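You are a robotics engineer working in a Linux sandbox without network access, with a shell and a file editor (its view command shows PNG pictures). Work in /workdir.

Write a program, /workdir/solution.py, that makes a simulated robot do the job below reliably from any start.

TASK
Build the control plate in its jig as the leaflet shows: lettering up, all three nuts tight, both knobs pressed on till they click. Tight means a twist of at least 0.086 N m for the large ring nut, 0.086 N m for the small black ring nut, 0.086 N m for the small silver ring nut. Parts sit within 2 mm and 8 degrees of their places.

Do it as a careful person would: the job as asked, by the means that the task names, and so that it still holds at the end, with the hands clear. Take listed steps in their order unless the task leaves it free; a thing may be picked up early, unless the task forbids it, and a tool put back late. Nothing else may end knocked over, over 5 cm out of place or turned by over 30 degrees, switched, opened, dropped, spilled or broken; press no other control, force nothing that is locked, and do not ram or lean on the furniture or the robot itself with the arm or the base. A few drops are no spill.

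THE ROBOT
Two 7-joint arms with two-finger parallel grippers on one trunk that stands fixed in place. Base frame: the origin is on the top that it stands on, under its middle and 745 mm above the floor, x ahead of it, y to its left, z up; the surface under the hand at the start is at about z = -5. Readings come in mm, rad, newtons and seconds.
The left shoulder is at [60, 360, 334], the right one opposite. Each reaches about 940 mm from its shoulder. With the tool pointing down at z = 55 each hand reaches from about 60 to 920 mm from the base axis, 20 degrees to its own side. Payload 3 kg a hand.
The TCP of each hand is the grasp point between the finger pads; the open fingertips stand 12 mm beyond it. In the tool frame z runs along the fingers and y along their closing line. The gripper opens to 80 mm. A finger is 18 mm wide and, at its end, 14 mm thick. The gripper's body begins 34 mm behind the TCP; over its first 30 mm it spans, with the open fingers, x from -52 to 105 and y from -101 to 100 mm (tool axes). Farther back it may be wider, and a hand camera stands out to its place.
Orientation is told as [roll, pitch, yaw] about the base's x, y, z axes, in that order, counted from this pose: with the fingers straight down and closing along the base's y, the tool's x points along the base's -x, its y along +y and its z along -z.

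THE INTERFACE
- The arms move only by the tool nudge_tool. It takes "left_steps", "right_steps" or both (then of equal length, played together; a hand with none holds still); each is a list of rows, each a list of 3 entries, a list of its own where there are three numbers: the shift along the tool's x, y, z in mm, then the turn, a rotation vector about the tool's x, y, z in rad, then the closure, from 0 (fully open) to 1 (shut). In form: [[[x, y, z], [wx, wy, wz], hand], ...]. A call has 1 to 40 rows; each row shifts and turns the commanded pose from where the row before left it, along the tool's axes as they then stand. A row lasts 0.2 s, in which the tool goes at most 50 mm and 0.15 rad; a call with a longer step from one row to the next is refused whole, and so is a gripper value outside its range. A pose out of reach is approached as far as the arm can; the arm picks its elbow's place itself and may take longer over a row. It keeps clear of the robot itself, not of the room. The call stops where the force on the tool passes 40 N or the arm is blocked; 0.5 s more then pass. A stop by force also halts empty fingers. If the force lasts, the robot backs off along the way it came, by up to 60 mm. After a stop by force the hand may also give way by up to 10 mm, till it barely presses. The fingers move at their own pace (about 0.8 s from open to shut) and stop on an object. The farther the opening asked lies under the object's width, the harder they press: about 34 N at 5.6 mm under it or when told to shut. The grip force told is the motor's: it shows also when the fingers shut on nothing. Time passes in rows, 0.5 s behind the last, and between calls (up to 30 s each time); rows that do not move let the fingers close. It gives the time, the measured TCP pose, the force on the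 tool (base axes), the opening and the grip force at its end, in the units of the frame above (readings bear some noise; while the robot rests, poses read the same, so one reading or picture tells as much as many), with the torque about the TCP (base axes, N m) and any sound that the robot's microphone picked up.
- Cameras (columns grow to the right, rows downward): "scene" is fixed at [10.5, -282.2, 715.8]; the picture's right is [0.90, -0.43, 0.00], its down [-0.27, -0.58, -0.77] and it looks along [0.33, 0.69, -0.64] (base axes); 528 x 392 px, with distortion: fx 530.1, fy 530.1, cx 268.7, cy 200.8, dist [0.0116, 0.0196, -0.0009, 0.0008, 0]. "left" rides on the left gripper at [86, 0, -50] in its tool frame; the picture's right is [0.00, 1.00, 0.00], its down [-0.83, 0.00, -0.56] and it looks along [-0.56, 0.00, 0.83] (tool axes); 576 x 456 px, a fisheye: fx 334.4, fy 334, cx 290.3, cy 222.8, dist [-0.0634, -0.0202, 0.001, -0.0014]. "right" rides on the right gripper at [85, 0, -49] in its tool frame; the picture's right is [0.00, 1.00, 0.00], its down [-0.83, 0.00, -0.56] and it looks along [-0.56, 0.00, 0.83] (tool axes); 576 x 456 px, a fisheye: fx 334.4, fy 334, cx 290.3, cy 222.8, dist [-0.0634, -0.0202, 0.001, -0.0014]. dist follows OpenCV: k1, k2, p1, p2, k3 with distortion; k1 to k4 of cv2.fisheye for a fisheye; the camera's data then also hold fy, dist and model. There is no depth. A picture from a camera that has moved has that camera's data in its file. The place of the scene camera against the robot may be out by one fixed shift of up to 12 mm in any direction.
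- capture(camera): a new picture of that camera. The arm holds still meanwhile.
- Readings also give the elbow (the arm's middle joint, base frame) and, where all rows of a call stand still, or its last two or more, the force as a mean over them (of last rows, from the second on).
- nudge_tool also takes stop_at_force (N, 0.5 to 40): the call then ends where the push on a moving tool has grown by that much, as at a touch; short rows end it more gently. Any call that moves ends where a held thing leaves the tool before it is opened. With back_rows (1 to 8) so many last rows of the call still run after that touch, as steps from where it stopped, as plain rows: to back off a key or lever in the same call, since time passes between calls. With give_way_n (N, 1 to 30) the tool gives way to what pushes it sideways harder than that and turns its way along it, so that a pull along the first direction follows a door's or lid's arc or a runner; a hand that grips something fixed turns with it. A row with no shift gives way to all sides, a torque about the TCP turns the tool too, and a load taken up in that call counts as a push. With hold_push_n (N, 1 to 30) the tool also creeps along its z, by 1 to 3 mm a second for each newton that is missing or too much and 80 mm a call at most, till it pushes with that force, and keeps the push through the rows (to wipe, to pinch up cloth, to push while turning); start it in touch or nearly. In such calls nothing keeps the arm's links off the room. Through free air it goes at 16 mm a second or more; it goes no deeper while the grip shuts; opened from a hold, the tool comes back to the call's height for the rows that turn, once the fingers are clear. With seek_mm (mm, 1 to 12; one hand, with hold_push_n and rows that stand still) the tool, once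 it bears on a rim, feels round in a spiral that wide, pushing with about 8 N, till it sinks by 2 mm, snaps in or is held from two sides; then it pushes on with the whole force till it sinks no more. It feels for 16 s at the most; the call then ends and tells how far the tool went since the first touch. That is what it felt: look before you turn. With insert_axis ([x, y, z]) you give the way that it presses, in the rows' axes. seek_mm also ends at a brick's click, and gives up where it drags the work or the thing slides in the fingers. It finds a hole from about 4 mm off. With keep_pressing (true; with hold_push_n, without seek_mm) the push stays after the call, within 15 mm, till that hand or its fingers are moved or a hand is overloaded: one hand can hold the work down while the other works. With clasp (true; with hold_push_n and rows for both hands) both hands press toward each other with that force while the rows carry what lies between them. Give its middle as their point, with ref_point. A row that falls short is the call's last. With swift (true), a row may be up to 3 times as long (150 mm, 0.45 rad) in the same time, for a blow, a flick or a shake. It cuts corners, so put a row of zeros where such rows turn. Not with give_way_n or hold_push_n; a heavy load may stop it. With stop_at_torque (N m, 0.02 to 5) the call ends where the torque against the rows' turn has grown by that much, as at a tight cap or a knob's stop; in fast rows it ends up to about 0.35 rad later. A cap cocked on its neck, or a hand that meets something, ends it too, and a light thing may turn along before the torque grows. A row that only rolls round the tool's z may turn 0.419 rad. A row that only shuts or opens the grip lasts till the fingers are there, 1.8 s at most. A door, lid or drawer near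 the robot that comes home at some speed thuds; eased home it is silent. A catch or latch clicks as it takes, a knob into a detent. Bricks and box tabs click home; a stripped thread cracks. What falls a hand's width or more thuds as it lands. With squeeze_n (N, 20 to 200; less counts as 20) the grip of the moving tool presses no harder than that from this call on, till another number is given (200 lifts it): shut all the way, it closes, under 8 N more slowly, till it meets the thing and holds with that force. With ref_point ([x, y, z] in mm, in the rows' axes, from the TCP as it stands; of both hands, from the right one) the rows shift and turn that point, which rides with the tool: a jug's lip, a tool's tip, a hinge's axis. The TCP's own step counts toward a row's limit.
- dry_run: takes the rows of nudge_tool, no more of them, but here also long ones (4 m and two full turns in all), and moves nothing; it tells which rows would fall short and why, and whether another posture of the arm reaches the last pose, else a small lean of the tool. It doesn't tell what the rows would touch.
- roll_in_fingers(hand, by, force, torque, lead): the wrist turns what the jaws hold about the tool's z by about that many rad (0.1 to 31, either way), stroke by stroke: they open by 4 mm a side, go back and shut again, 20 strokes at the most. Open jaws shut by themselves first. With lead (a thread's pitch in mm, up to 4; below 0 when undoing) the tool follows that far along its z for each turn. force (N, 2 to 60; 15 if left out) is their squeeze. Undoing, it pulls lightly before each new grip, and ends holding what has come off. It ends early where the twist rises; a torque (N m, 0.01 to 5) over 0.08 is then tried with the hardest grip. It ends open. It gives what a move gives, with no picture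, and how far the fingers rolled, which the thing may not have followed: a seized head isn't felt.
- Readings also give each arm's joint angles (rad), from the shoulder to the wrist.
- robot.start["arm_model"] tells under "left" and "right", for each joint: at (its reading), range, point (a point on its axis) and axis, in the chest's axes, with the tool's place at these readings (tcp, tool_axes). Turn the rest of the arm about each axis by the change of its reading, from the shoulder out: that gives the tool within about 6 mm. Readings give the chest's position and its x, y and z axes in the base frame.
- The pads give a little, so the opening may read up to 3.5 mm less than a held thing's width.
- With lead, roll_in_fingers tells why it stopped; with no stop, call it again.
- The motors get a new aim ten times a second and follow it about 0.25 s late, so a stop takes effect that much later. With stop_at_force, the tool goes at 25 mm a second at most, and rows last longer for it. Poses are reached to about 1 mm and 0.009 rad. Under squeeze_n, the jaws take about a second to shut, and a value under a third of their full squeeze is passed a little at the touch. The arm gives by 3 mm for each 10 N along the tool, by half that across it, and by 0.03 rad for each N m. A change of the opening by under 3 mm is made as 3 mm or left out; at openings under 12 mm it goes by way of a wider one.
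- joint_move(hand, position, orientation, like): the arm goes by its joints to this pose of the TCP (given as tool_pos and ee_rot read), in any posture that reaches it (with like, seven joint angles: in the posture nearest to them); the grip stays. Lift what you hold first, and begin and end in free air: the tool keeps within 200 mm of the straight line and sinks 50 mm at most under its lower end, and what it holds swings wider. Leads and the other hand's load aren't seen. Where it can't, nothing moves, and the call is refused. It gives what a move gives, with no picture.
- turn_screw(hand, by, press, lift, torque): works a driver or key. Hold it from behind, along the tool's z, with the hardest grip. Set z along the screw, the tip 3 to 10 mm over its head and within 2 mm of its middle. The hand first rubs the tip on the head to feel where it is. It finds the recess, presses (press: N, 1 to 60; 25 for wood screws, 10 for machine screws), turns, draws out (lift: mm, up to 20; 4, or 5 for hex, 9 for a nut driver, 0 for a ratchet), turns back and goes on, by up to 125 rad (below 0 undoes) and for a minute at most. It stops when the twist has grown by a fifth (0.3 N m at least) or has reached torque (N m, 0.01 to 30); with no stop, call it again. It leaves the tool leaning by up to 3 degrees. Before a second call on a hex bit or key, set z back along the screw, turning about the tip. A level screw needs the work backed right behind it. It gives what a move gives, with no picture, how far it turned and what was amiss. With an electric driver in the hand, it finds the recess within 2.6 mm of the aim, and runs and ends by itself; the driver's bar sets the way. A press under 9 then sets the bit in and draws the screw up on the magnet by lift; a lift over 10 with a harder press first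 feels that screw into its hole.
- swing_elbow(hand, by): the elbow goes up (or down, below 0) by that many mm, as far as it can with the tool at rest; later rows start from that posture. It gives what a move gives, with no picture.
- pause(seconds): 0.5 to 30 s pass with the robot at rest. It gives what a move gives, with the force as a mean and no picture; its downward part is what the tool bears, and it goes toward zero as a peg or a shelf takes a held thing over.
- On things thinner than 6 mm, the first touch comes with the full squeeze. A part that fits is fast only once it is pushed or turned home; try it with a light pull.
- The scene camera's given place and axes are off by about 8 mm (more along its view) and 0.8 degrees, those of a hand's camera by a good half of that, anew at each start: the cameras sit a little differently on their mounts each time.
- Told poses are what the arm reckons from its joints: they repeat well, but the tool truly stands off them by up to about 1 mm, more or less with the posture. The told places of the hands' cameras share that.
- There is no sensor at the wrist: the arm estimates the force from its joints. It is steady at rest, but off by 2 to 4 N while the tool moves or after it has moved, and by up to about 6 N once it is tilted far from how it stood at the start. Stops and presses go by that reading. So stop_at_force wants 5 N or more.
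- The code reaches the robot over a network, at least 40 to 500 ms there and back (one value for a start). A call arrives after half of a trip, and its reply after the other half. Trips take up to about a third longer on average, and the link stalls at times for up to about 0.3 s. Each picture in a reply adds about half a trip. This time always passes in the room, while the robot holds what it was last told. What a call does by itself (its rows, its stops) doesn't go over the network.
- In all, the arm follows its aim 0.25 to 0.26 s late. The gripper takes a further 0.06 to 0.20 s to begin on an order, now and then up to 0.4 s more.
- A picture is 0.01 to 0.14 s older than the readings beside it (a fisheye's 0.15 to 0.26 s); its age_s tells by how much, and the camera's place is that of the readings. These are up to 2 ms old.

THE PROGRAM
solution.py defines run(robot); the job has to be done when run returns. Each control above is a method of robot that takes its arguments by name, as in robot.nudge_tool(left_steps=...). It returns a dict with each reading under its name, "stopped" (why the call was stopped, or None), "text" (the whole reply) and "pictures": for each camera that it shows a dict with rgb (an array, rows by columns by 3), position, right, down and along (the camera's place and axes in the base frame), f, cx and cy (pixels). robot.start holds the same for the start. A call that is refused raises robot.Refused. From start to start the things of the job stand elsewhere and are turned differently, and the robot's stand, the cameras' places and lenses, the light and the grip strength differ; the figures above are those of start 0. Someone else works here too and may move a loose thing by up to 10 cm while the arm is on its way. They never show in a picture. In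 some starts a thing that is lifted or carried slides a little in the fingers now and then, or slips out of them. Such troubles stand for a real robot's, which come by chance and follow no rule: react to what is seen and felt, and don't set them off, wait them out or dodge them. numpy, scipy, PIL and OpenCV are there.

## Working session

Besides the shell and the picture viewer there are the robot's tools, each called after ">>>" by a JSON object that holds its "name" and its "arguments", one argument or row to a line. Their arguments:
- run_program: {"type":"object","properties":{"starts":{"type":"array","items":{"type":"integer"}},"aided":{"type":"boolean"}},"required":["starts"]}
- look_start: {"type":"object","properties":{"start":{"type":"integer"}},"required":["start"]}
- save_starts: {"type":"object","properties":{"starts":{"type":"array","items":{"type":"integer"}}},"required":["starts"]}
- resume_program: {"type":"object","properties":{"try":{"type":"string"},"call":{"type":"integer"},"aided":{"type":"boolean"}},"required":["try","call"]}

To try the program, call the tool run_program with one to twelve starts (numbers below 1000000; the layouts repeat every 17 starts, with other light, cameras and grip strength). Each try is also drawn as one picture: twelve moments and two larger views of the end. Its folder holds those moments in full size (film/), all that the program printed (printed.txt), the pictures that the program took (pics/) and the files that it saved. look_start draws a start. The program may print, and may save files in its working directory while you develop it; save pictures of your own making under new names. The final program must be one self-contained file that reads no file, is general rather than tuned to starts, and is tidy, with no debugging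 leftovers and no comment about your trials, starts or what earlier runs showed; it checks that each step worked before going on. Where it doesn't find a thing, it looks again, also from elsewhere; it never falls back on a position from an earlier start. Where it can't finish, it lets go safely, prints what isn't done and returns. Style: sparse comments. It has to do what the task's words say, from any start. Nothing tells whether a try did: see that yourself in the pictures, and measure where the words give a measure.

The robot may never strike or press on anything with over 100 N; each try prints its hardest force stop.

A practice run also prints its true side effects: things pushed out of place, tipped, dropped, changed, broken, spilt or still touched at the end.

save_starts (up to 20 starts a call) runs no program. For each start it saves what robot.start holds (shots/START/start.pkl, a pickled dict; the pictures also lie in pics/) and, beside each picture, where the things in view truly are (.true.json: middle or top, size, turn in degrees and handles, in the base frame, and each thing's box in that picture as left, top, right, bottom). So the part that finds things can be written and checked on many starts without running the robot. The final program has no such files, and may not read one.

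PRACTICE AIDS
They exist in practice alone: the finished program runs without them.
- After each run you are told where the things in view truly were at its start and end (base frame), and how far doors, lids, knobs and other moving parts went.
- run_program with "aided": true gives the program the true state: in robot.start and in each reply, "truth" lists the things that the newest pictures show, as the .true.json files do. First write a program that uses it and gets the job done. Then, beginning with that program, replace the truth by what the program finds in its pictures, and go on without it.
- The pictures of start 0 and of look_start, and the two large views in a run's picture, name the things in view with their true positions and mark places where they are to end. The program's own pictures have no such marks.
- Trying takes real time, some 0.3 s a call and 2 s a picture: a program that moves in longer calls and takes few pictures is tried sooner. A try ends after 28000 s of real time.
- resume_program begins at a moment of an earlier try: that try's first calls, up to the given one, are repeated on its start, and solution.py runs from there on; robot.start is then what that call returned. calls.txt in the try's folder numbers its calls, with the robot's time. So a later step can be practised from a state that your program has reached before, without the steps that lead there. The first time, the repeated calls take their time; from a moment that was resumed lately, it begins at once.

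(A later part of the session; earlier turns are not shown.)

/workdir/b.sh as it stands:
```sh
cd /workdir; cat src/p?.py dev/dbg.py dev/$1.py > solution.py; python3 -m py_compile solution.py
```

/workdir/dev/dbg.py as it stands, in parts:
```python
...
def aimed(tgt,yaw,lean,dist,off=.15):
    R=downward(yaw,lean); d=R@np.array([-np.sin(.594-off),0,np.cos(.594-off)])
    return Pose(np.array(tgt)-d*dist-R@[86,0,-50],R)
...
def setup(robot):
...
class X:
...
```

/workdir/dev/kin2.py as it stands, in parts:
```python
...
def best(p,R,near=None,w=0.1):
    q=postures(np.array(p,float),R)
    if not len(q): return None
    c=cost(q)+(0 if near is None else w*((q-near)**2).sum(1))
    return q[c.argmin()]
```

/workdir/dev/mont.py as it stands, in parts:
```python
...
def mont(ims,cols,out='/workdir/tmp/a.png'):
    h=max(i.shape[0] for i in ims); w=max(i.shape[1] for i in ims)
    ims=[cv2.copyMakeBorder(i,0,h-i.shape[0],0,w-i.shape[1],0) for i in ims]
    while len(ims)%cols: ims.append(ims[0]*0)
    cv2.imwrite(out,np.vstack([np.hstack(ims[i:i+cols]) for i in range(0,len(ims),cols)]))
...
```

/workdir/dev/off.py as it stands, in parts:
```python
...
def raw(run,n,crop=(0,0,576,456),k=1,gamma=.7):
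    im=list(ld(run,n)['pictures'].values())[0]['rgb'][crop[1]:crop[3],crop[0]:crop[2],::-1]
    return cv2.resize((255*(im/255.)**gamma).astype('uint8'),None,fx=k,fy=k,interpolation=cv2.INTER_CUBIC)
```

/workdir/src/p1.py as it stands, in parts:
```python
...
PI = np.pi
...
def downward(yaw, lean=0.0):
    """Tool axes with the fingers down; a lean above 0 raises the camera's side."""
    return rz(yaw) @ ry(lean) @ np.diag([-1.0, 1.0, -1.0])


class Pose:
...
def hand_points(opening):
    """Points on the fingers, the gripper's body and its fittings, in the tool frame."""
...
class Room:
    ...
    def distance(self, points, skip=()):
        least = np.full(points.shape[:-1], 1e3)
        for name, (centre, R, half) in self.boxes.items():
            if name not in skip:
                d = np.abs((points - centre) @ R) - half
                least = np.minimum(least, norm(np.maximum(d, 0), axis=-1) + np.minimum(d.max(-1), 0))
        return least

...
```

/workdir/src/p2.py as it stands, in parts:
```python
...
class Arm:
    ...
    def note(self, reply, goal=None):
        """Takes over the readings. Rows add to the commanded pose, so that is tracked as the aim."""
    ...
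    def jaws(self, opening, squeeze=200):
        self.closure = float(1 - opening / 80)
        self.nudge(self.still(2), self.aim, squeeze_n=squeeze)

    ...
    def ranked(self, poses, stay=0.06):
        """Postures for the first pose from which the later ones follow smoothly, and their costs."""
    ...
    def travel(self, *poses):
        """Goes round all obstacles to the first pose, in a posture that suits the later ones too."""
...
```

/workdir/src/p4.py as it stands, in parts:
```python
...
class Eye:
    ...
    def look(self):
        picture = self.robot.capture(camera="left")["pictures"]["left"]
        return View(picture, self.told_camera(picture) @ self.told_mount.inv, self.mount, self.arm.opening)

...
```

```bash
cd /workdir && cat dev/dbg.py dev/off.py dev/mont.py dev/cam.py dev/e9.py dev/e8.py
```

```text
import pickle, time
np.set_printoptions(precision=3,suppress=True,linewidth=200)
class Spy:
    def __init__(s,robot):
        s.r=robot; s.start=robot.start; s.Refused=robot.Refused; s.n=0; s.f=open('log.txt','w'); s.last=robot.start; s.meta={0:s.slim(robot.start)}; s.T={}
        s.tr(robot.start); s.t0=time.time()
    def slim(s,r): return {k:v for k,v in r.items() if k.startswith('left_') or k in('truth','time_s')}
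    def tr(s,r):
        for t in r.get('truth') or []: s.T[t['name']]=t
    def log(s,*a): print(*a,file=s.f,flush=True)
    def __getattr__(s,name):
        def call(**k):
            d={a:(np.round(b,3).tolist() if a not in('hand','camera') and not isinstance(b,bool) else b) for a,b in k.items() if not a.endswith('steps') and a!='hand'}
            for a in k:
                if a.endswith('steps'): d[a[0]]=(len(k[a]),np.sum([r[0] for r in k[a]],0).round(1).tolist(),np.sum([r[1] for r in k[a]],0).round(3).tolist(),round(k[a][-1][2],2))
            try: r=getattr(s.r,name)(**k)
            except s.r.Refused as e:
                s.log('   REFUSED',name,d,e,'from',s.last['left_joint angles']); raise
            s.n+=1; s.tr(r)
            if name=='dry_run':
                if 'short' in r['text']: s.log(s.n,'dry',d,r['text'])
            elif name=='capture':
                s.meta[s.n]=dict(s.slim(s.last),truth=r.get('truth')); s.log(s.n,'capture',d)
                pickle.dump(dict(s.meta[s.n],pictures=r['pictures']),open('c%03d.pkl'%s.n,'wb'))
            else:
                s.last=r
                extra=[l for l in r['text'].split('\n') if not l.startswith(('left_','right_','chest','time_s','left joints allow','right joints allow'))]
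                s.log(s.n,name,d,'->t',r['time_s'],'p',r['left_tool_pos'],r['left_ee_rot'],'F',r['left_ft_force'],'T',r['left_ft_torque'][2],'w',r['left_opening'],r['left_finger_force'],'q',np.round(r['left_joint angles'],2).tolist(),*extra)
            return r
        return call
def true_room(robot,room):
    T=robot.T; j=T['alloy jig']
    B=Pose([j['centre'][0],j['centre'][1],j['foot_top_z'][0]],rz(np.radians(j['yaw'])))
    room.add('table',B,[-900,-900,-100],[900,900,-14]); room.add('board',B,[-280,-100,-14],[280,100,0])
    room.add('jig',B,[-98,-43,0],[98,43,19]); room.add('wall',B,[-600,-900,-100],[-320,900,1500])
    room.add('nb',B,[305,-100,-14],[900,100,40]); room.add('nl',B@Pose([370,150,-14],rot([-.47,0,0])),[0,0,0],[450,100,300])
    l=T['control plate leaflet']; Lf=Pose([*l['centre'][:2],l['foot_top_z'][0]],rz(np.radians(l['yaw'])))
    room.add('leaflet',Lf@Pose([0,-97,0],rot([-.47,0,0])),[-210,0,0],[210,100,300])
    for n,t in T.items():
        if any(k in n for k in ['pot','toggle','ring nut','dome','brass']):
            h=np.array(t['size'])/2
            if t['tilt']>45: h=np.array([24,24,10])
            room.add(n,Pose(t['centre'],rz(np.radians(t['yaw']))),-h,h)
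    return B
def park(robot):
    a=told_pose(robot.start,'right'); b=Pose([a.p[0],a.p[1],420],a.R); c=Pose([480,-380,420],a.R)
    robot.nudge_tool(right_steps=rows_between(a,b,0,40)+rows_between(b,c,0,40))
def tp(robot,name):
    t=robot.T[name]; P=Pose([*t['centre'][:2],t['foot_top_z'][0]],rz(np.radians(t['yaw'])))
    return P@Pose([0,3.2,0]) if 'pot' in name else P
def aimed(tgt,yaw,lean,dist,off=.15):
    R=downward(yaw,lean); d=R@np.array([-np.sin(.594-off),0,np.cos(.594-off)])
    return Pose(np.array(tgt)-d*dist-R@[86,0,-50],R)
LEVEL=[5,5,5,0,0,.1]
def setup(robot):
    robot=Spy(robot); room=Room(); arm=Arm(robot,room); eye=Eye(robot,arm); park(robot)
    room.add('all',Pose(),[-900,-900,-100],[900,900,100])
    arm.travel(Pose([400,330,340],downward(0,0.6))); v0=eye.look()
    del room.boxes['all']
    B=true_room(robot,room); y0=B.yaw+PI/2; V=[]
    for yaw,lean,dist,w in [(0,.6,170,40),(PI/2,.3,150,10)]:
        arm.travel(aimed(B([0,0,19]),y0+yaw,lean,dist)); arm.jaws(w); V.append(eye.look())
    eye.find_pads(V+[v0]); J=[fit(v,JIG,B,LEVEL,(),(12,8,5,3))[0] for v in V]
    print(np.round(eye.calibrate(V+[v0],J),2),eye.mount.p-eye.told_mount.p,rotvec(eye.mount.R@eye.told_mount.R.T))
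    J,s=fit(V[1],JIG,J[1],LEVEL); print('jig',J.p-B.p,J.yaw-B.yaw,s)
    pickle.dump([(m.p,m.R) for m in (eye.told_mount,eye.mount,J)],open('cal.pkl','wb'))
    return robot,room,arm,eye,J
SH={'toggle switch':switch_shape(),'blue volume pot':pot_shape('blue'),'green tone pot':pot_shape('green'),'brass control plate':plate_shape(),'large ring nut':nut_shape(9.17,'silver','mirror'),'small black ring nut':nut_shape(7.17,'black','black'),'small silver ring nut':nut_shape(7.17,'silver','mirror'),'black dome knob':knob_shape('black'),'cream dome knob':knob_shape('cream')}
def resume(robot,run):
    robot=Spy(robot); room=Room(); arm=Arm(robot,room); eye=Eye(robot,arm)
    eye.told_mount,eye.mount,J=[Pose(*a) for a in pickle.load(open(f'/workdir/runs/{run}/cal.pkl','rb'))]
    pickle.dump([(m.p,m.R) for m in (eye.told_mount,eye.mount,J)],open('cal.pkl','wb'))
    T=dict(robot.T); robot.tr(pickle.load(open(f'/workdir/runs/{run}/c004.pkl','rb'))); robot.T.update(T); true_room(robot,room)
    if robot.start['left_finger_force']>5: arm.closure=1.0
    return robot,room,arm,eye,J
def pd(A,B): d=A.inv@B; return np.r_[d.p,rotvec(d.R)*1e3].round(2)
class X:
    def __init__(s,robot,room,arm,eye,B): s.robot,s.room,s.arm,s.eye,s.B=robot,room,arm,eye,B; s.built=[]
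    def pick(s,name,rel,w,up,sq=25):
        arm=s.arm; S=SH[name]; P=tp(s.robot,name); G=P@rel; arm.jaws(w)
        arm.travel(G.raised(up),G); v=s.eye.look(); P2,sc=fit(v,S,P,[5,5,1,0,0,.1 if S.radius>20 else 0]); print(name,s.robot.n,pd(P,P2),round(sc,2))
        del s.room.boxes[name]
        arm.line(P2@rel,10); arm.jaws(0,sq); arm.line(arm.aim.raised(30),10)
        v=s.eye.look(); H,sc=fit(v,S,v.tool@rel.inv,[1,1,1,.03,.03,.03]); print('  w',arm.opening,'held',s.robot.n,pd(v.tool@rel.inv,H),round(sc,2))
        arm.load=rel.inv(S.corners[::3]); s.rel=rel; s.name=name
    def over(s,x,z,zend):
        arm=s.arm; rel=s.rel; S=SH[s.name]
        arm.travel(s.B@Pose([x,0,z+7])@rel,s.B@Pose([x,0,zend])@rel)
        v=s.eye.look(); H,sc=fit(v,S,v.tool@rel.inv,[.5,.5,.3,.002,.002,.002]); print('  held',s.robot.n,pd(v.tool@rel.inv,H),round(sc,2))
        s.rel=H.inv@v.tool; s.J,sc=fit(v,JIG,s.B,LEVEL,[(S,H)]+s.built); print('  jig',pd(s.B,s.J),round(sc,2)); s.x=x
    def to(s,z,step=1.5,**k):
        r=s.arm.line(s.J@Pose([s.x,0,z])@s.rel,step,**k); s.at(r)
    def at(s,r): print('  at',pd(s.J,s.arm.pose@s.rel.inv),s.arm.force,s.arm.opening,[l[:230] for l in r['text'].split('\n') if not l.startswith(('left_','right_','chest','time_s','left joints allow','right joints allow','hardest','stops so'))])
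    def drop(s,w,up,z):
        s.eye.look(); s.arm.jaws(w); s.arm.load=np.zeros((0,3)); s.arm.line(s.arm.aim.raised(up),10); S=SH[s.name]
        v=s.eye.look(); H,sc=fit(v,S,s.J@Pose([s.x,0,z]),[2,2,2,.05,.05,.05],[(JIG,s.J)]+s.built); print('  placed',s.robot.n,pd(s.J,H),round(sc,2),s.robot.T[s.name])
        s.room.add(s.name,H,S.low,S.high); s.built.append((S,s.J@Pose([s.x,0,z])))
import pickle,glob,sys,re,os,time
sys.path.insert(0,'/workdir/dev')
from mont import mont
for f in sorted(glob.glob('/workdir/src/p*.py')): exec(compile(open(f).read(),f,'exec'))
np.set_printoptions(precision=3,suppress=True,linewidth=200)
def ld(run,n): return pickle.load(open(f'/workdir/runs/{run}/c{n:03d}.pkl','rb'))
def caps(run): return sorted(int(f[-7:-4]) for f in glob.glob(f'/workdir/runs/{run}/c???.pkl'))
def campose(p): return Pose(p['position'],Rotation.from_matrix(np.array([p['right'],p['down'],p['along']]).T).as_matrix())
def told_mount(run):
    M=[told_pose(d,'left').inv@campose(d['pictures']['left']) for d in (ld(run,n) for n in caps(run)[:20]) if 'left' in d['pictures']]
    return Pose(np.mean([m.p for m in M],0),Rotation.from_matrix([m.R for m in M]).mean().as_matrix()),M
def draw(view,items,crop=None,k=3,gamma=.7):
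    """items: list of point arrays in camera frame"""
    uvs=[view.pixels(p) for p in items]
    if crop is None:
        a=np.vstack(uvs); lo=np.maximum(a.min(0)-15,0).astype(int); hi=np.minimum(a.max(0)+15,[576,456]).astype(int)
    else: lo,hi=np.array(crop[:2]),np.array(crop[2:])
    im=view.rgb[lo[1]:hi[1],lo[0]:hi[0],::-1]; im=(255*np.clip(im/255.,0,1)**gamma).astype('uint8')
    if k>20: k=k/max(im.shape[:2])
    im=cv2.resize(im,None,fx=k,fy=k,interpolation=cv2.INTER_CUBIC)
    for uv,c in zip(uvs,[(255,0,255),(255,255,0),(0,0,255),(0,255,0)]*5):
        for u in (uv-lo+.5)*k-.5: cv2.circle(im,(int(round(u[0])),int(round(u[1]))),1,c,-1)
    return im
def views(run,ns):
    M,_=told_mount(run); x=pickle.load(open('/workdir/tmp/ba.pkl','rb'))[run]; m=M.moved(x[:3],x[3:6])
    out=[]
    for n in ns:
        d=ld(run,n); p=d['pictures']['left']; out.append(View(p,campose(p)@M.inv,m,d['left_opening']))
    return out
def tpose(run,name,n=3):
    t={t['name']:t for t in ld(run,n)['truth']}[name]
    return Pose([*t['centre'][:2],t['foot_top_z'][0]],rz(np.radians(t['yaw'])))
def plane(view,pose,u,v,ur,vr,k=12,gamma=.55,o=(0,0,0)):
    U=np.arange(ur[0],ur[1],1/k); V=np.arange(vr[1],vr[0],-1/k)
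    P=U[None,:,None]*np.array(u)+V[:,None,None]*np.array(v)+o
    im=view.sample(view.project(pose(P)))[:,:,::-1]; im=np.ascontiguousarray((255*np.clip(im/255,0,1)**gamma).astype('uint8'))
    for a in range(int(np.ceil(ur[0]/5))*5,ur[1],5):
        cv2.putText(im,str(a),(int((a-ur[0])*k),12),0,.4,(255,255,0))
        for b in range(int(np.ceil(vr[0]/5))*5,vr[1],5): cv2.drawMarker(im,(int((a-ur[0])*k),int((vr[1]-b)*k)),(255,0,255),0,5)
    for b in range(int(np.ceil(vr[0]/5))*5,vr[1],5): cv2.putText(im,str(b),(0,int((vr[1]-b)*k)),0,.4,(255,255,0))
    return im
_views=views
def views(run,ns):
    f=f'/workdir/runs/{run}/cal.pkl'
    if not os.path.exists(f): return _views(run,ns)
    M,m=[Pose(*a) for a in pickle.load(open(f,'rb'))[:2]]; out=[]
    for n in ns:
        d=ld(run,n); p=d['pictures']['left']; out.append(View(p,campose(p)@M.inv,m,d['left_opening']))
    return out
def jigof(run): return Pose(*pickle.load(open(f'/workdir/runs/{run}/cal.pkl','rb'))[2])
def raw(run,n,crop=(0,0,576,456),k=1,gamma=.7):
    im=list(ld(run,n)['pictures'].values())[0]['rgb'][crop[1]:crop[3],crop[0]:crop[2],::-1]
    return cv2.resize((255*(im/255.)**gamma).astype('uint8'),None,fx=k,fy=k,interpolation=cv2.INTER_CUBIC)
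import sys,pickle,numpy as np,cv2
def load(f):
    if f.endswith('.png'): return cv2.imread(f)
    d=pickle.load(open(f,'rb')); return list(d['pictures'].values())[0]['rgb'][:,:,::-1].copy()
def mont(ims,cols,out='/workdir/tmp/a.png'):
    h=max(i.shape[0] for i in ims); w=max(i.shape[1] for i in ims)
    ims=[cv2.copyMakeBorder(i,0,h-i.shape[0],0,w-i.shape[1],0) for i in ims]
    while len(ims)%cols: ims.append(ims[0]*0)
    cv2.imwrite(out,np.vstack([np.hstack(ims[i:i+cols]) for i in range(0,len(ims),cols)]))
if __name__=='__main__':
    d=sys.argv[1]; cols=int(sys.argv[2])
    mont([load(f'{d}/{n}'+('' if '.' in n else '.pkl')) for n in sys.argv[3:]],cols)
import numpy as np,cv2,json,pickle
class Cam:
    def __init__(s,pic):
        s.rgb=pic.get('rgb'); s.p=np.array(pic['position'],float); s.R=np.array([pic['right'],pic['down'],pic['along']],float).T
        s.f=np.array([pic['f'],pic.get('fy',pic['f'])]); s.c=np.array([pic['cx'],pic['cy']]); s.k=np.array(pic['dist']); s.fish=pic['model']=='fisheye'
    def proj(s,X):
        v=(np.asarray(X,float)-s.p)@s.R; k=s.k
        if s.fish:
            r=np.hypot(v[...,0],v[...,1])+1e-9; t=np.arctan2(r,v[...,2]); t2=t*t
            return v[...,:2]*(t*(1+t2*(k[0]+t2*(k[1]+t2*(k[2]+t2*k[3]))))/r)[...,None]*s.f+s.c
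        x=v[...,:2]/v[...,2:]; r2=(x**2).sum(-1,keepdims=True)
        return x*(1+k[0]*r2+k[1]*r2*r2)*s.f+s.c
    def ray(s,uv):
        x=(np.asarray(uv,float)-s.c)/s.f; d=np.linalg.norm(x,axis=-1,keepdims=True)+1e-9; k=s.k; t=d.copy()
        if s.fish:
            for i in range(20): t2=t*t; t=d/(1+t2*(k[0]+t2*(k[1]+t2*(k[2]+t2*k[3]))))
            v=np.concatenate([x/d*np.sin(t),np.cos(t)],-1)
        else:
            for i in range(20): t=d/(1+k[0]*t*t+k[1]*t**4)
            v=np.concatenate([x/d*t,np.ones_like(t)],-1); v/=np.linalg.norm(v,axis=-1,keepdims=True)
        return v@s.R.T
    def hit(s,uv,z):
        r=s.ray(uv); return s.p+r*((z-s.p[2])/r[...,2:])
def truth(s):
    T={}
    for c in ['scene','left','right']:
        for t in json.load(open(f'/workdir/shots/{s}/pics/000_{c}.true.json'))['things']: T[t['name']]=t
    return T
def start(s): return pickle.load(open(f'/workdir/shots/{s}/start.pkl','rb'))
def pic(f,cam=None):
    d=pickle.load(open(f,'rb'))['pictures']; return d[cam] if cam else list(d.values())[0]
def rect(c,o,A,xr,yr,k=8,grid=10,gamma=0.7):
    gx,gy=np.meshgrid(np.arange(xr[0],xr[1],1/k),np.arange(yr[1],yr[0],-1/k))
    uv=c.proj(np.stack([gx,gy,gx*0],-1)@A.T+o).astype(np.float32)
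    im=cv2.remap(np.ascontiguousarray(c.rgb[:,:,::-1]),uv[...,0],uv[...,1],cv2.INTER_CUBIC)
    im=(255*(im/255.)**gamma).astype('uint8')
    for x in range(-300,300,grid):
        for y in range(-300,300,grid):
            cv2.circle(im,(int(round((x-xr[0])*k)),int(round((yr[1]-y)*k))),3 if x==0 and y==0 else 1,(0,255,255) if x%50 and y%50 else (0,0,255),-1)
    return im
def run(robot):
    x=X(*setup(robot))
    x.pick('toggle switch',Pose([0,0,28],downward(PI)),34,44); x.over(-52,19,10); x.to(6,stop_at_force=8); x.drop(30,42,10)
    x.pick('blue volume pot',Pose([0,0,28],downward(PI/2)),34,36); x.over(0,19,10); x.to(6,stop_at_force=8); x.drop(30,34,10)
    x.pick('green tone pot',Pose([0,0,28],downward(-PI/2)),34,36); x.over(52,19,10); x.to(6,stop_at_force=8); x.drop(30,34,10)
    x.pick('brass control plate',Pose([0,0,7],downward(PI)),50,30); x.over(0,63,34); x.to(46,3,stop_at_force=8); x.eye.look(); x.to(31,stop_at_force=8); x.drop(50,36,34.6)
    x.pick('large ring nut',Pose([0,0,13],downward(-PI/2)),34,20); x.over(-52,63,38); x.to(46,3,stop_at_force=8); x.eye.look(); x.to(35,1,stop_at_force=6); x.eye.look()
def run(robot):
    x=X(*resume(robot,'015_start11')); robot,arm=x.robot,x.arm; B=x.B
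    x.built=[(SH[n],B@Pose([a,0,z])) for n,a,z in [('toggle switch',-52,10),('blue volume pot',0,10),('green tone pot',52,10),('brass control plate',0,34.7)]]
    arm.line(arm.aim.raised(35))
    def tr(n): x.eye.look(); t=robot.T[n]; print('   T',robot.n,t['centre'],t['yaw'],t['tilt'],t['foot_top_z'],[robot.T[k]['yaw'] for k in ('blue volume pot','green tone pot')])
    for n,a in [('small black ring nut',0),('small silver ring nut',52)]:
        x.pick(n,Pose([0,0,13.5],downward(-PI/2+1)),30,20); x.over(a,55,38); x.to(46,3,stop_at_force=8); x.to(35,1,stop_at_force=5); tr(n)
        if a==0:
            x.at(arm.nudge([[[0,0,0],[0,0,.2],1]]*12,hold_push_n=4)); tr(n)
        else:
            x.at(arm.nudge([[[0,0,.05],[0,0,.2],1]]*12)); tr(n)
        P=arm.aim; x.at(arm.line(P.raised(2.5),1,stop_at_force=5)); tr(n); arm.line(P,1)
        for by in (31,20):
            r=arm.note(robot.roll_in_fingers(hand='left',by=by,force=15,torque=0.12,lead=0.75)); x.at(r); tr(n)
            if r['stopped']: break
        for t in (.14,.16,.18):
            r=arm.note(robot.roll_in_fingers(hand='left',by=1,force=15,torque=t,lead=0.75)); print(t,r['stopped']); tr(n)
        arm.load=np.zeros((0,3)); arm.jaws(30); arm.line(arm.aim.raised(35))
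    for n,a in [('black dome knob',0),('cream dome knob',52)]:
        x.pick(n,Pose([0,0,15],downward(-PI/2)),34,24,200); x.over(a,55,43); x.to(40,1,stop_at_force=6); tr(n)
        for f in (10,15,20,28):
            x.at(arm.nudge(arm.still(6),hold_push_n=f)); tr(n)
        x.drop(34,25,44)
```

```bash
cd /workdir && python3 - <<'E'
import sys; sys.path.insert(0,'dev')
from off import *
mont([raw('008_start4',4,gamma=1),raw('008_start10',4,gamma=1),raw('015_start11',4,gamma=1),raw('007_start1',3,gamma=1),raw('007_start14',3,gamma=1),cv2.imread('start0/pics/000_scene.png')],3)
E
cat runs/019_start11/log.txt | sed -n 15,45p | cut -c1-420; ls runs/019_start11 | head -100 | tr '\n' ' '
```

```text
16 capture {'camera': 'left'}
18 nudge_tool {'stop_at_force': 8, 'l': (6, [1.7, -0.5, 15.9], [-0.002, 0.0, 0.005], 1.0)} ->t 332.0 p [298.4, 417.5, 63.3] [-0.004, 0.0, -2.155] F [0.3, 0.8, 0.6] T 0.03 w 13.8 22.1 q [-0.72, 0.27, 0.68, 2.7, 2.49, -0.28, 1.55]
19 nudge_tool {'stop_at_force': 5, 'l': (11, [0.1, 0.0, 10.8], [-0.002, -0.0, 0.001], 1.0)} ->t 334.0 p [298.6, 417.2, 59.5] [0.0, 0.0, -2.156] F [-0.3, 0.6, 0.7] T -0.08 w 13.8 22.4 q [-0.69, 0.28, 0.65, 2.71, 2.47, -0.27, 1.58] stopped in row 6 (left hand): the force on the tool changed by as much as was asked; the commanded pose now lies on the row's line, as far along as the tool got
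20 capture {'camera': 'left'}
21 nudge_tool {'hold_push_n': 4, 'l': (12, [0, 0, 0], [0.0, 0.0, 2.4], 1)} ->t 337.3 p [298.6, 417.2, 59.0] [0.0, 0.0, 1.721] F [-2.3, -2.2, 5.8] T 0.15 w 13.8 22.6 q [-1.18, 0.46, 1.2, 2.85, 1.83, -0.44, -0.15]
22 capture {'camera': 'left'}
23 nudge_tool {'stop_at_force': 5, 'l': (3, [0.0, 0.0, -2.5], [0.0, 0.0, 0.0], 1.0)} ->t 338.7 p [298.2, 417.6, 60.2] [0.0, 0.0, 1.726] F [-0.1, 0.6, -2.4] T 0.08 w 13.8 22.6 q [-1.13, 0.41, 1.16, 2.83, 1.91, -0.4, -0.22]
24 capture {'camera': 'left'}
25 nudge_tool {'l': (2, [0.2, -0.1, 2.0], [0.0, 0.0, 0.002], 1.0)} ->t 339.9 p [298.5, 417.6, 58.9] [0.002, 0.0, 1.726] F [-1.6, -1.9, 4.0] T 0.06 w 13.8 23.0 q [-1.08, 0.39, 1.11, 2.82, 1.95, -0.37, -0.26]
26 roll_in_fingers {'by': 31, 'force': 15, 'torque': 0.12, 'lead': 0.75} ->t 398.9 p [297.9, 416.7, 58.0] [-0.007, -0.002, -1.424] F [-0.3, 0.1, -1.4] T -0.01 w 23.0 0.0 q [-1.28, 0.6, 1.28, 2.86, 1.71, -0.58, -3.22] fingers rolled: 18.85 strokes: 7
27 capture {'camera': 'left'}
28 roll_in_fingers {'by': 20, 'force': 15, 'torque': 0.12, 'lead': 0.75} ->t 474.5 p [298.4, 416.9, 56.5] [0.005, 0.016, 1.346] F [0.0, -0.2, 0.5] T 0.14 w 23.0 0.0 q [-0.89, 0.33, 0.88, 2.75, 2.22, -0.3, -0.93] fingers rolled: 16.581 strokes: 8 stopped: the twist at the wrist rose to the torque asked for
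29 capture {'camera': 'left'}
30 roll_in_fingers {'by': 1, 'force': 15, 'torque': 0.14, 'lead': 0.75} ->t 489.1 p [298.5, 416.7, 56.6] [-0.006, 0.021, 0.749] F [-1.1, 0.3, -0.5] T 0.01 w 23.0 0.1 q [-1.11, 0.43, 1.12, 2.8, 1.96, -0.39, -1.26] fingers rolled: 0.995 strokes: 2
31 capture {'camera': 'left'}
32 roll_in_fingers {'by': 1, 'force': 15, 'torque': 0.16, 'lead': 0.75} ->t 496.9 p [298.5, 416.5, 56.8] [-0.017, 0.007, -0.251] F [-0.4, -0.2, -0.7] T 0.01 w 23.1 0.0 q [-1.25, 0.55, 1.24, 2.84, 1.78, -0.52, -2.11] fingers rolled: 0.995 strokes: 1
33 capture {'camera': 'left'}
34 roll_in_fingers {'by': 1, 'force': 15, 'torque': 0.18, 'lead': 0.75} ->t 504.3 p [297.9, 417.2, 57.1] [-0.014, -0.007, -1.248] F [-0.8, 0.5, -0.1] T -0.09 w 24.0 0.1 q [-1.28, 0.61, 1.27, 2.85, 1.73, -0.58, -3.07] fingers rolled: 0.995 strokes: 1
35 capture {'camera': 'left'}
36 nudge_tool {'squeeze_n': 200, 'l': (2, [0, 0, 0], [0, 0, 0], 0.62)} ->t 505.9 p [297.8, 417.2, 57.0] [-0.014, -0.007, -1.248] F [-0.8, 0.7, -0.2] T -0.09 w 29.9 0.0 q [-1.28, 0.61, 1.27, 2.85, 1.73, -0.58, -3.07]
38 nudge_tool {'l': (2, [-0.2, -0.5, -35.0], [0.0, 0.0, 0.0], 0.62)} ->t 507.0 p [298.5, 417.9, 91.5] [-0.012, -0.005, -1.248] F [-0.3, -0.6, -2.1] T 0.15 w 29.9 0.0 q [-1.44, 0.52, 1.44, 2.8, 2.02, -0.57, -3.35]
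39 nudge_tool {'squeeze_n': 200, 'l': (2, [0, 0, 0], [0, 0, 0], 0.62)} ->t 508.1 p [298.4, 417.8, 91.2] [-0.014, -0.007, -1.248] F [-0.2, -0.8, -2.2] T 0.15 w 29.9 0.1 q [-1.44, 0.52, 1.44, 2.8, 2.02, -0.57, -3.36]
40 joint_move {'position': [322.905, 334.654, 98.944], 'like': [-1.125, 0.494, 1.443, 2.751, 2.095, -0.545, -3.33], 'orientation': [0.012, -0.032, -1.454]} ->t 509.6 p [323.0, 333.8, 99.4] [0.014, -0.028, -1.453] F [-0.7, 1.1, -0.5] T -0.09 w 29.9 0.0 q [-1.13, 0.53, 1.46, 2.76, 2.05, -0.58, -3.28]
41 joint_move {'position': [250.0, 173.0, 44.5], 'like': [0.219, 0.385, 0.799, 2.716, 2.063, -0.31, -3.262], 'orientation': [0.0, 0.0, -2.159]} ->t 512.5 p [249.8, 172.8, 44.4] [0.002, -0.002, -2.159] F [-0.1, 1.1, -0.2] T 0.09 w 29.9 0.1 q [0.14, 0.4, 0.88, 2.74, 1.96, -0.33, -3.16]
42 capture {'camera': 'left'}
44 nudge_tool {'l': (2, [0.5, 0.0, 19.7], [0.001, 0.001, 0.0], 0.62)} ->t 514.0 p [250.1, 173.5, 24.3] [0.0, -0.003, -2.159] F [-1.3, -0.1, 0.5] T -0.07 w 29.9 0.0 q [0.42, 0.38, 0.63, 2.78, 1.77, -0.22, -2.92]
45 nudge_tool {'squeeze_n': 25, 'l': (2, [0, 0, 0], [0, 0, 0], 1.0)} ->t 515.8 p [250.3, 173.5, 24.6] [0.002, -0.002, -2.159] F [-0.9, -0.1, 0.6] T -0.08 w 13.8 22.3 q [0.42, 0.38, 0.62, 2.78, 1.77, -0.22, -2.92]
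47 nudge_tool {'l': (4, [-0.0, 0.0, -30.0], [0.0, 0.0, 0.0], 1.0)} ->t 517.4 p [250.7, 173.7, 55.3] [0.002, -0.002, -2.159] F [-0.3, 0.3, -1.2] T -0.1 w 13.8 22.1 q [0.02, 0.42, 0.99, 2.73, 2.01, -0.38, -3.23]
48 capture {'camera': 'left'}
49 joint_move {'position': [337.708, 354.362, 88.186], 'like': [-0.544, 0.239, 0.773, 2.64, 2.496, -0.362, 0.701], 'orientation': [-0.045, 0.039, 3.02]} ->t 524.1 p [337.4, 354.1, 87.7] [-0.042, 0.039, 3.021] F [-1.0, -0.9, -0.2] T 0.07 w 13.8 22.3 q [-0.5, 0.23, 0.72, 2.63, 2.54, -0.35, 0.65]
50 joint_move {'position': [297.443, 363.94, 79.596], 'like': [-0.628, 0.212, 0.765, 2.714, 2.641, -0.309, 1.595], 'orientation': [-0.0, 0.0, -2.153]} ->t 526.1 p [297.4, 363.4, 79.6] [0.0, 0.0, -2.157] F [-0.2, -1.2, -0.6] T -0.04 w 13.8 21.7 q [-0.6, 0.21, 0.74, 2.71, 2.66, -0.31, 1.57]
c001.pkl c006.pkl c012.pkl c016.pkl c020.pkl c022.pkl c024.pkl c027.pkl c029.pkl c031.pkl c033.pkl c035.pkl c042.pkl c048.pkl c051.pkl c055.pkl c057.pkl c059.pkl c062.pkl c064.pkl c066.pkl c068.pkl c070.pkl c077.pkl c083.pkl c086.pkl c089.pkl c091.pkl c093.pkl c095.pkl c097.pkl c098.pkl c102.pkl c106.pkl c112.pkl c114.pkl c117.pkl c119.pkl c121.pkl c123.pkl c125.pkl c126.pkl c130.pkl cal.pkl calls.txt film film.png log.txt pics printed.txt solution.py 
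```

View /workdir/tmp/a.png

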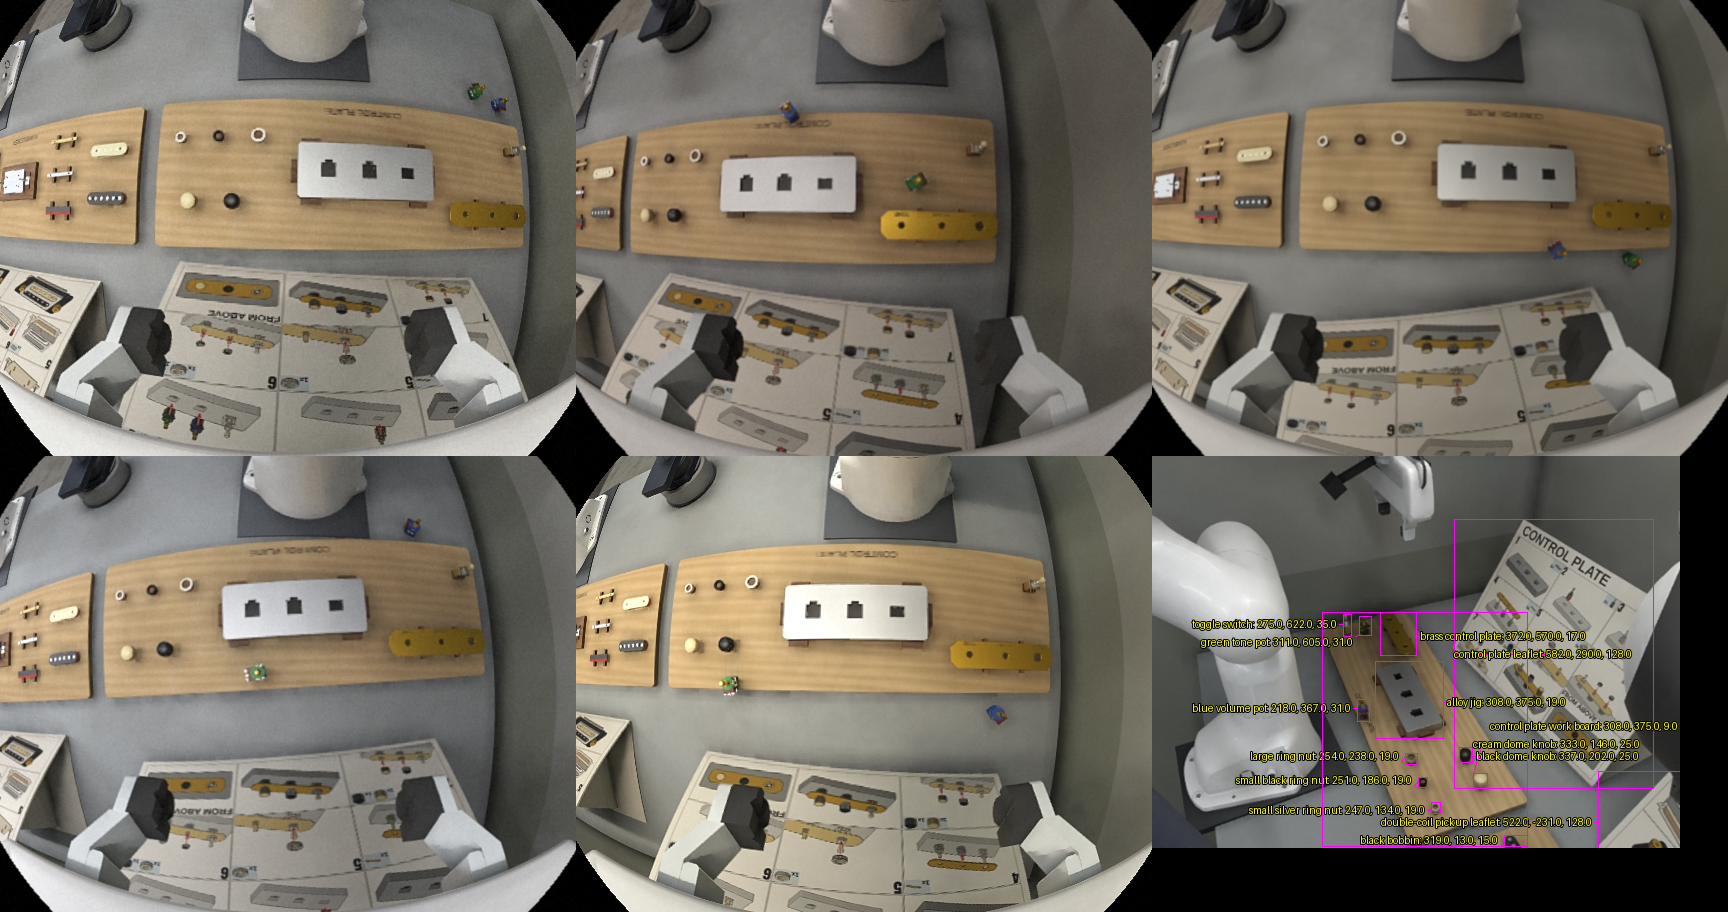

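```bash
cd /workdir && cat > dev/e10.py <<'E'
def run(robot):
    x=X(*setup(robot)); robot,arm=x.robot,x.arm; B=x.B
    def look_at(n):
        t=robot.T[n]; best=[]
        for yaw in np.arange(12)*PI/6:
            for lean in (-.15,.1,.5,1.0):
                P=aimed(t['centre'],yaw,lean,140); c=arm.ranked([P])[1][0]+4*abs(lean+.1)+100*(x.room.distance(P(hand_points(60))).min()<20)
                best.append((c,yaw,lean,P))
        best.sort(key=lambda a:a[0]); arm.travel(best[0][3]); x.eye.look(); print(n,robot.n,np.round(best[0][:3],2),t)
    arm.jaws(60)
    for n in ('blue volume pot','green tone pot'): look_at(n)
    if B.p[0]<250:
        arm.jaws(30); G=B@Pose([0,0,52],downward(-PI/2)); arm.travel(G)
        try:
            r=arm.note(robot.roll_in_fingers(hand='left',by=12,force=15,torque=0.12,lead=0.75)); print(r['text'])
        except robot.Refused as e: print(e)
E
sh b.sh e10
```

```text
(no output)
```

>>> {"name": "run_program", "arguments": {
  "starts": [5,6,8],
  "aided": true
}}

```text
start 5: the program crashed; ended at 10 s after 7 calls; force stops 0; side effects: none; picture: runs/020_start5/film.png
truly, at the start (base frame, mm): toggle switch middle [163.0, 619.0, 35.0], turned -83.0 degrees; blue volume pot middle [324.0, 271.0, 31.0], turned 63.0 degrees; green tone pot middle [364.0, 561.0, 3.0], turned 166.0 degrees; brass control plate middle [268.0, 585.0, 17.0], turned -83.0 degrees; large ring nut middle [214.0, 237.0, 19.0], turned -83.0 degrees; small black ring nut middle [220.0, 185.0, 19.0], turned -83.0 degrees; black dome knob middle [302.0, 217.0, 25.0], turned -83.0 degrees; small silver ring nut middle [226.0, 134.0, 19.0], turned -83.0 degrees; cream dome knob middle [309.0, 162.0, 25.0], turned -83.0 degrees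; control plate leaflet middle [515.0, 411.0, 127.0], turned -89.0 degrees; double-coil pickup leaflet middle [564.0, -174.0, 127.0], turned -83.0 degrees; bar magnet middle [348.0, -69.0, 17.0], turned -83.0 degrees; black bobbin middle [320.0, 28.0, 14.0], turned -83.0 degrees; alloy jig middle [242.0, 381.0, 18.0], turned -83.0 degrees; steel keeper bar middle [292.0, -76.0, 17.0], turned -83.0 degrees; control plate work board middle [242.0, 381.0, 9.0], turned -83.0 degrees
truly, at the end (base frame, mm): toggle switch middle [163.0, 619.0, 35.0], turned -83.0 degrees; blue volume pot middle [324.0, 271.0, 31.0], turned 63.0 degrees; green tone pot middle [364.0, 561.0, 3.0], turned 166.0 degrees; brass control plate middle [268.0, 585.0, 17.0], turned -83.0 degrees; large ring nut middle [214.0, 237.0, 19.0], turned -83.0 degrees; small black ring nut middle [220.0, 185.0, 19.0], turned -83.0 degrees; black dome knob middle [302.0, 217.0, 25.0], turned -83.0 degrees; small silver ring nut middle [226.0, 134.0, 19.0], turned -83.0 degrees; cream dome knob middle [309.0, 162.0, 25.0], turned -83.0 degrees; alloy jig middle [242.0, 381.0, 18.0], turned -83.0 degrees; control plate work board middle [242.0, 381.0, 9.0], turned -83.0 degrees; control plate leaflet middle [515.0, 411.0, 127.0], turned -89.0 degrees; black bobbin middle [320.0, 28.0, 14.0], turned -83.0 degrees; cream bobbin middle [250.0, 20.0, 14.0], turned -83.0 degrees; double-coil pickup leaflet middle [564.0, -174.0, 127.0], turned -83.0 degrees; mounting ring middle [287.0, -351.0, 18.0], turned -83.0 degrees
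Traceback (most recent call last):
  File "solution.py", line 716, in run
    x=X(*setup(robot)); robot,arm=x.robot,x.arm; B=x.B
         ~~~~~^^^^^^^
  File "solution.py", line 679, in setup
    arm.travel(aimed(B([0,0,19]),y0+yaw,lean,dist)); arm.jaws(w); V.append(eye.look())
    ~~~~~~~~~~^^^^^^^^^^^^^^^^^^^^^^^^^^^^^^^^^^^^^
  File "solution.py", line 318, in travel
    raise Trouble("the arm finds no way to %s" % poses[0].p.round())
<run_path>.Trouble: the arm finds no way to [236. 427. 103.]

start 6: the program ran to its end; ended at 24 s after 16 calls; force stops 0; side effects: none; picture: runs/020_start6/film.png
truly, at the start (base frame, mm): toggle switch middle [242.0, 692.0, 32.0], turned -88.0 degrees; blue volume pot middle [453.0, 450.0, 1.0], turned 31.0 degrees; green tone pot middle [419.0, 697.0, 14.0], turned 76.0 degrees; brass control plate middle [344.0, 650.0, 14.0], turned -88.0 degrees; large ring nut middle [263.0, 307.0, 16.0], turned -88.0 degrees; small black ring nut middle [265.0, 255.0, 16.0], turned -88.0 degrees; black dome knob middle [349.0, 281.0, 22.0], turned -88.0 degrees; small silver ring nut middle [267.0, 203.0, 16.0], turned -88.0 degrees; cream dome knob middle [351.0, 225.0, 22.0], turned -88.0 degrees; alloy jig middle [302.0, 449.0, 15.0], turned -88.0 degrees; control plate work board middle [302.0, 449.0, 6.0], turned -88.0 degrees; double-coil pickup leaflet middle [579.0, -130.0, 124.0], turned -88.0 degrees; control plate leaflet middle [582.0, 408.0, 124.0], turned -93.0 degrees; black bobbin middle [352.0, 91.0, 11.0], turned -88.0 degrees; bar magnet middle [373.0, -9.0, 14.0], turned -88.0 degrees; steel keeper bar middle [316.0, -11.0, 14.0], turned -88.0 degrees
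truly, at the end (base frame, mm): toggle switch middle [242.0, 692.0, 32.0], turned -88.0 degrees; blue volume pot middle [453.0, 450.0, 1.0], turned 31.0 degrees; green tone pot middle [419.0, 697.0, 14.0], turned 76.0 degrees; brass control plate middle [344.0, 650.0, 14.0], turned -88.0 degrees; large ring nut middle [263.0, 307.0, 16.0], turned -88.0 degrees; small black ring nut middle [265.0, 255.0, 16.0], turned -88.0 degrees; black dome knob middle [349.0, 281.0, 22.0], turned -88.0 degrees; small silver ring nut middle [267.0, 203.0, 16.0], turned -88.0 degrees; cream dome knob middle [351.0, 225.0, 22.0], turned -88.0 degrees; alloy jig middle [302.0, 449.0, 15.0], turned -88.0 degrees; control plate work board middle [302.0, 449.0, 6.0], turned -88.0 degrees; control plate leaflet middle [582.0, 408.0, 124.0], turned -93.0 degrees; double-coil pickup leaflet middle [579.0, -130.0, 124.0], turned -88.0 degrees
[0.97 0.95 0.94 0.97 0.93] [-6.67   4.154  6.112] [-0.004  0.003  0.009]
jig [ 0.008  0.258 -0.951] 0.0070131723592643525 0.9306099015613811
blue volume pot 14 [ 0.69  0.   -0.15] {'name': 'blue volume pot', 'centre': [453.0, 450.0, 1.0], 'size': [18.0, 24.0, 44.0], 'yaw': 31.0, 'tilt': 90, 'foot_top_z': [-8.0, 10.0]}
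green tone pot 16 [2.69 4.71 0.5 ] {'name': 'green tone pot', 'centre': [419.0, 697.0, 14.0], 'size': [18.0, 24.0, 44.0], 'yaw': 76.0, 'tilt': 0, 'foot_top_z': [-8.0, 36.0]}

start 8: the program crashed; ended at 26 s after 15 calls; force stops 1, the hardest at 179 N; side effects: cp jig is still touched; picture: runs/020_start8/film.png
truly, at the start (base frame, mm): toggle switch middle [210.0, 607.0, 34.0], turned -87.0 degrees; blue volume pot middle [131.0, 446.0, 16.0], turned 80.0 degrees; green tone pot middle [344.0, 382.0, 30.0], turned -2.0 degrees; brass control plate middle [312.0, 567.0, 16.0], turned -87.0 degrees; large ring nut middle [236.0, 223.0, 18.0], turned -87.0 degrees; small black ring nut middle [239.0, 171.0, 18.0], turned -87.0 degrees; black dome knob middle [322.0, 198.0, 24.0], turned -87.0 degrees; small silver ring nut middle [242.0, 119.0, 18.0], turned -87.0 degrees; cream dome knob middle [325.0, 142.0, 24.0], turned -87.0 degrees; control plate leaflet middle [538.0, 374.0, 126.0], turned -97.0 degrees; double-coil pickup leaflet middle [559.0, -210.0, 126.0], turned -87.0 degrees; alloy jig middle [273.0, 365.0, 17.0], turned -87.0 degrees; black bobbin middle [328.0, 8.0, 13.0], turned -87.0 degrees; bar magnet middle [350.0, -91.0, 16.0], turned -87.0 degrees; control plate work board middle [273.0, 365.0, 8.0], turned -87.0 degrees; steel keeper bar middle [294.0, -94.0, 16.0], turned -87.0 degrees
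truly, at the end (base frame, mm): blue volume pot middle [131.0, 446.0, 16.0], turned 80.0 degrees; green tone pot middle [344.0, 382.0, 30.0], turned -2.0 degrees; brass control plate middle [312.0, 567.0, 16.0], turned -87.0 degrees; large ring nut middle [236.0, 223.0, 18.0], turned -87.0 degrees; small black ring nut middle [239.0, 171.0, 18.0], turned -87.0 degrees; black dome knob middle [322.0, 198.0, 24.0], turned -87.0 degrees; small silver ring nut middle [242.0, 119.0, 18.0], turned -87.0 degrees; cream dome knob middle [325.0, 142.0, 24.0], turned -87.0 degrees; alloy jig middle [273.0, 365.0, 17.0], turned -87.0 degrees; control plate work board middle [273.0, 365.0, 8.0], turned -87.0 degrees; control plate leaflet middle [538.0, 374.0, 126.0], turned -97.0 degrees; double-coil pickup leaflet middle [559.0, -210.0, 126.0], turned -87.0 degrees; cream bobbin middle [258.0, 4.0, 13.0], turned -87.0 degrees
[0.98 0.96 0.93 0.96 0.96] [ -0.399  -4.109 -11.533] [-0.002  0.004  0.003]
jig [ 1.839  0.919 -1.079] 0.010074906468410694 0.9616422350678759
Traceback (most recent call last):
  File "solution.py", line 725, in run
    for n in ('blue volume pot','green tone pot'): look_at(n)
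                                                   ~~~~~~~^^^
  File "solution.py", line 723, in look_at
    best.sort(key=lambda a:a[0]); arm.travel(best[0][3]); x.eye.look(); print(n,robot.n,np.round(best[0][:3],2),t)
                                  ~~~~~~~~~~^^^^^^^^^^^^
  File "solution.py", line 316, in travel
    if all(self.joint_move(via) for via in route):
       ~~~^^^^^^^^^^^^^^^^^^^^^^^^^^^^^^^^^^^^^^^
  File "solution.py", line 316, in <genexpr>
    if all(self.joint_move(via) for via in route):
           ~~~~~~~~~~~~~~~^^^^^
  File "solution.py", line 329, in joint_move
    raise Trouble("the arm met something on its way")
<run_path>.Trouble: the arm met something on its way
```

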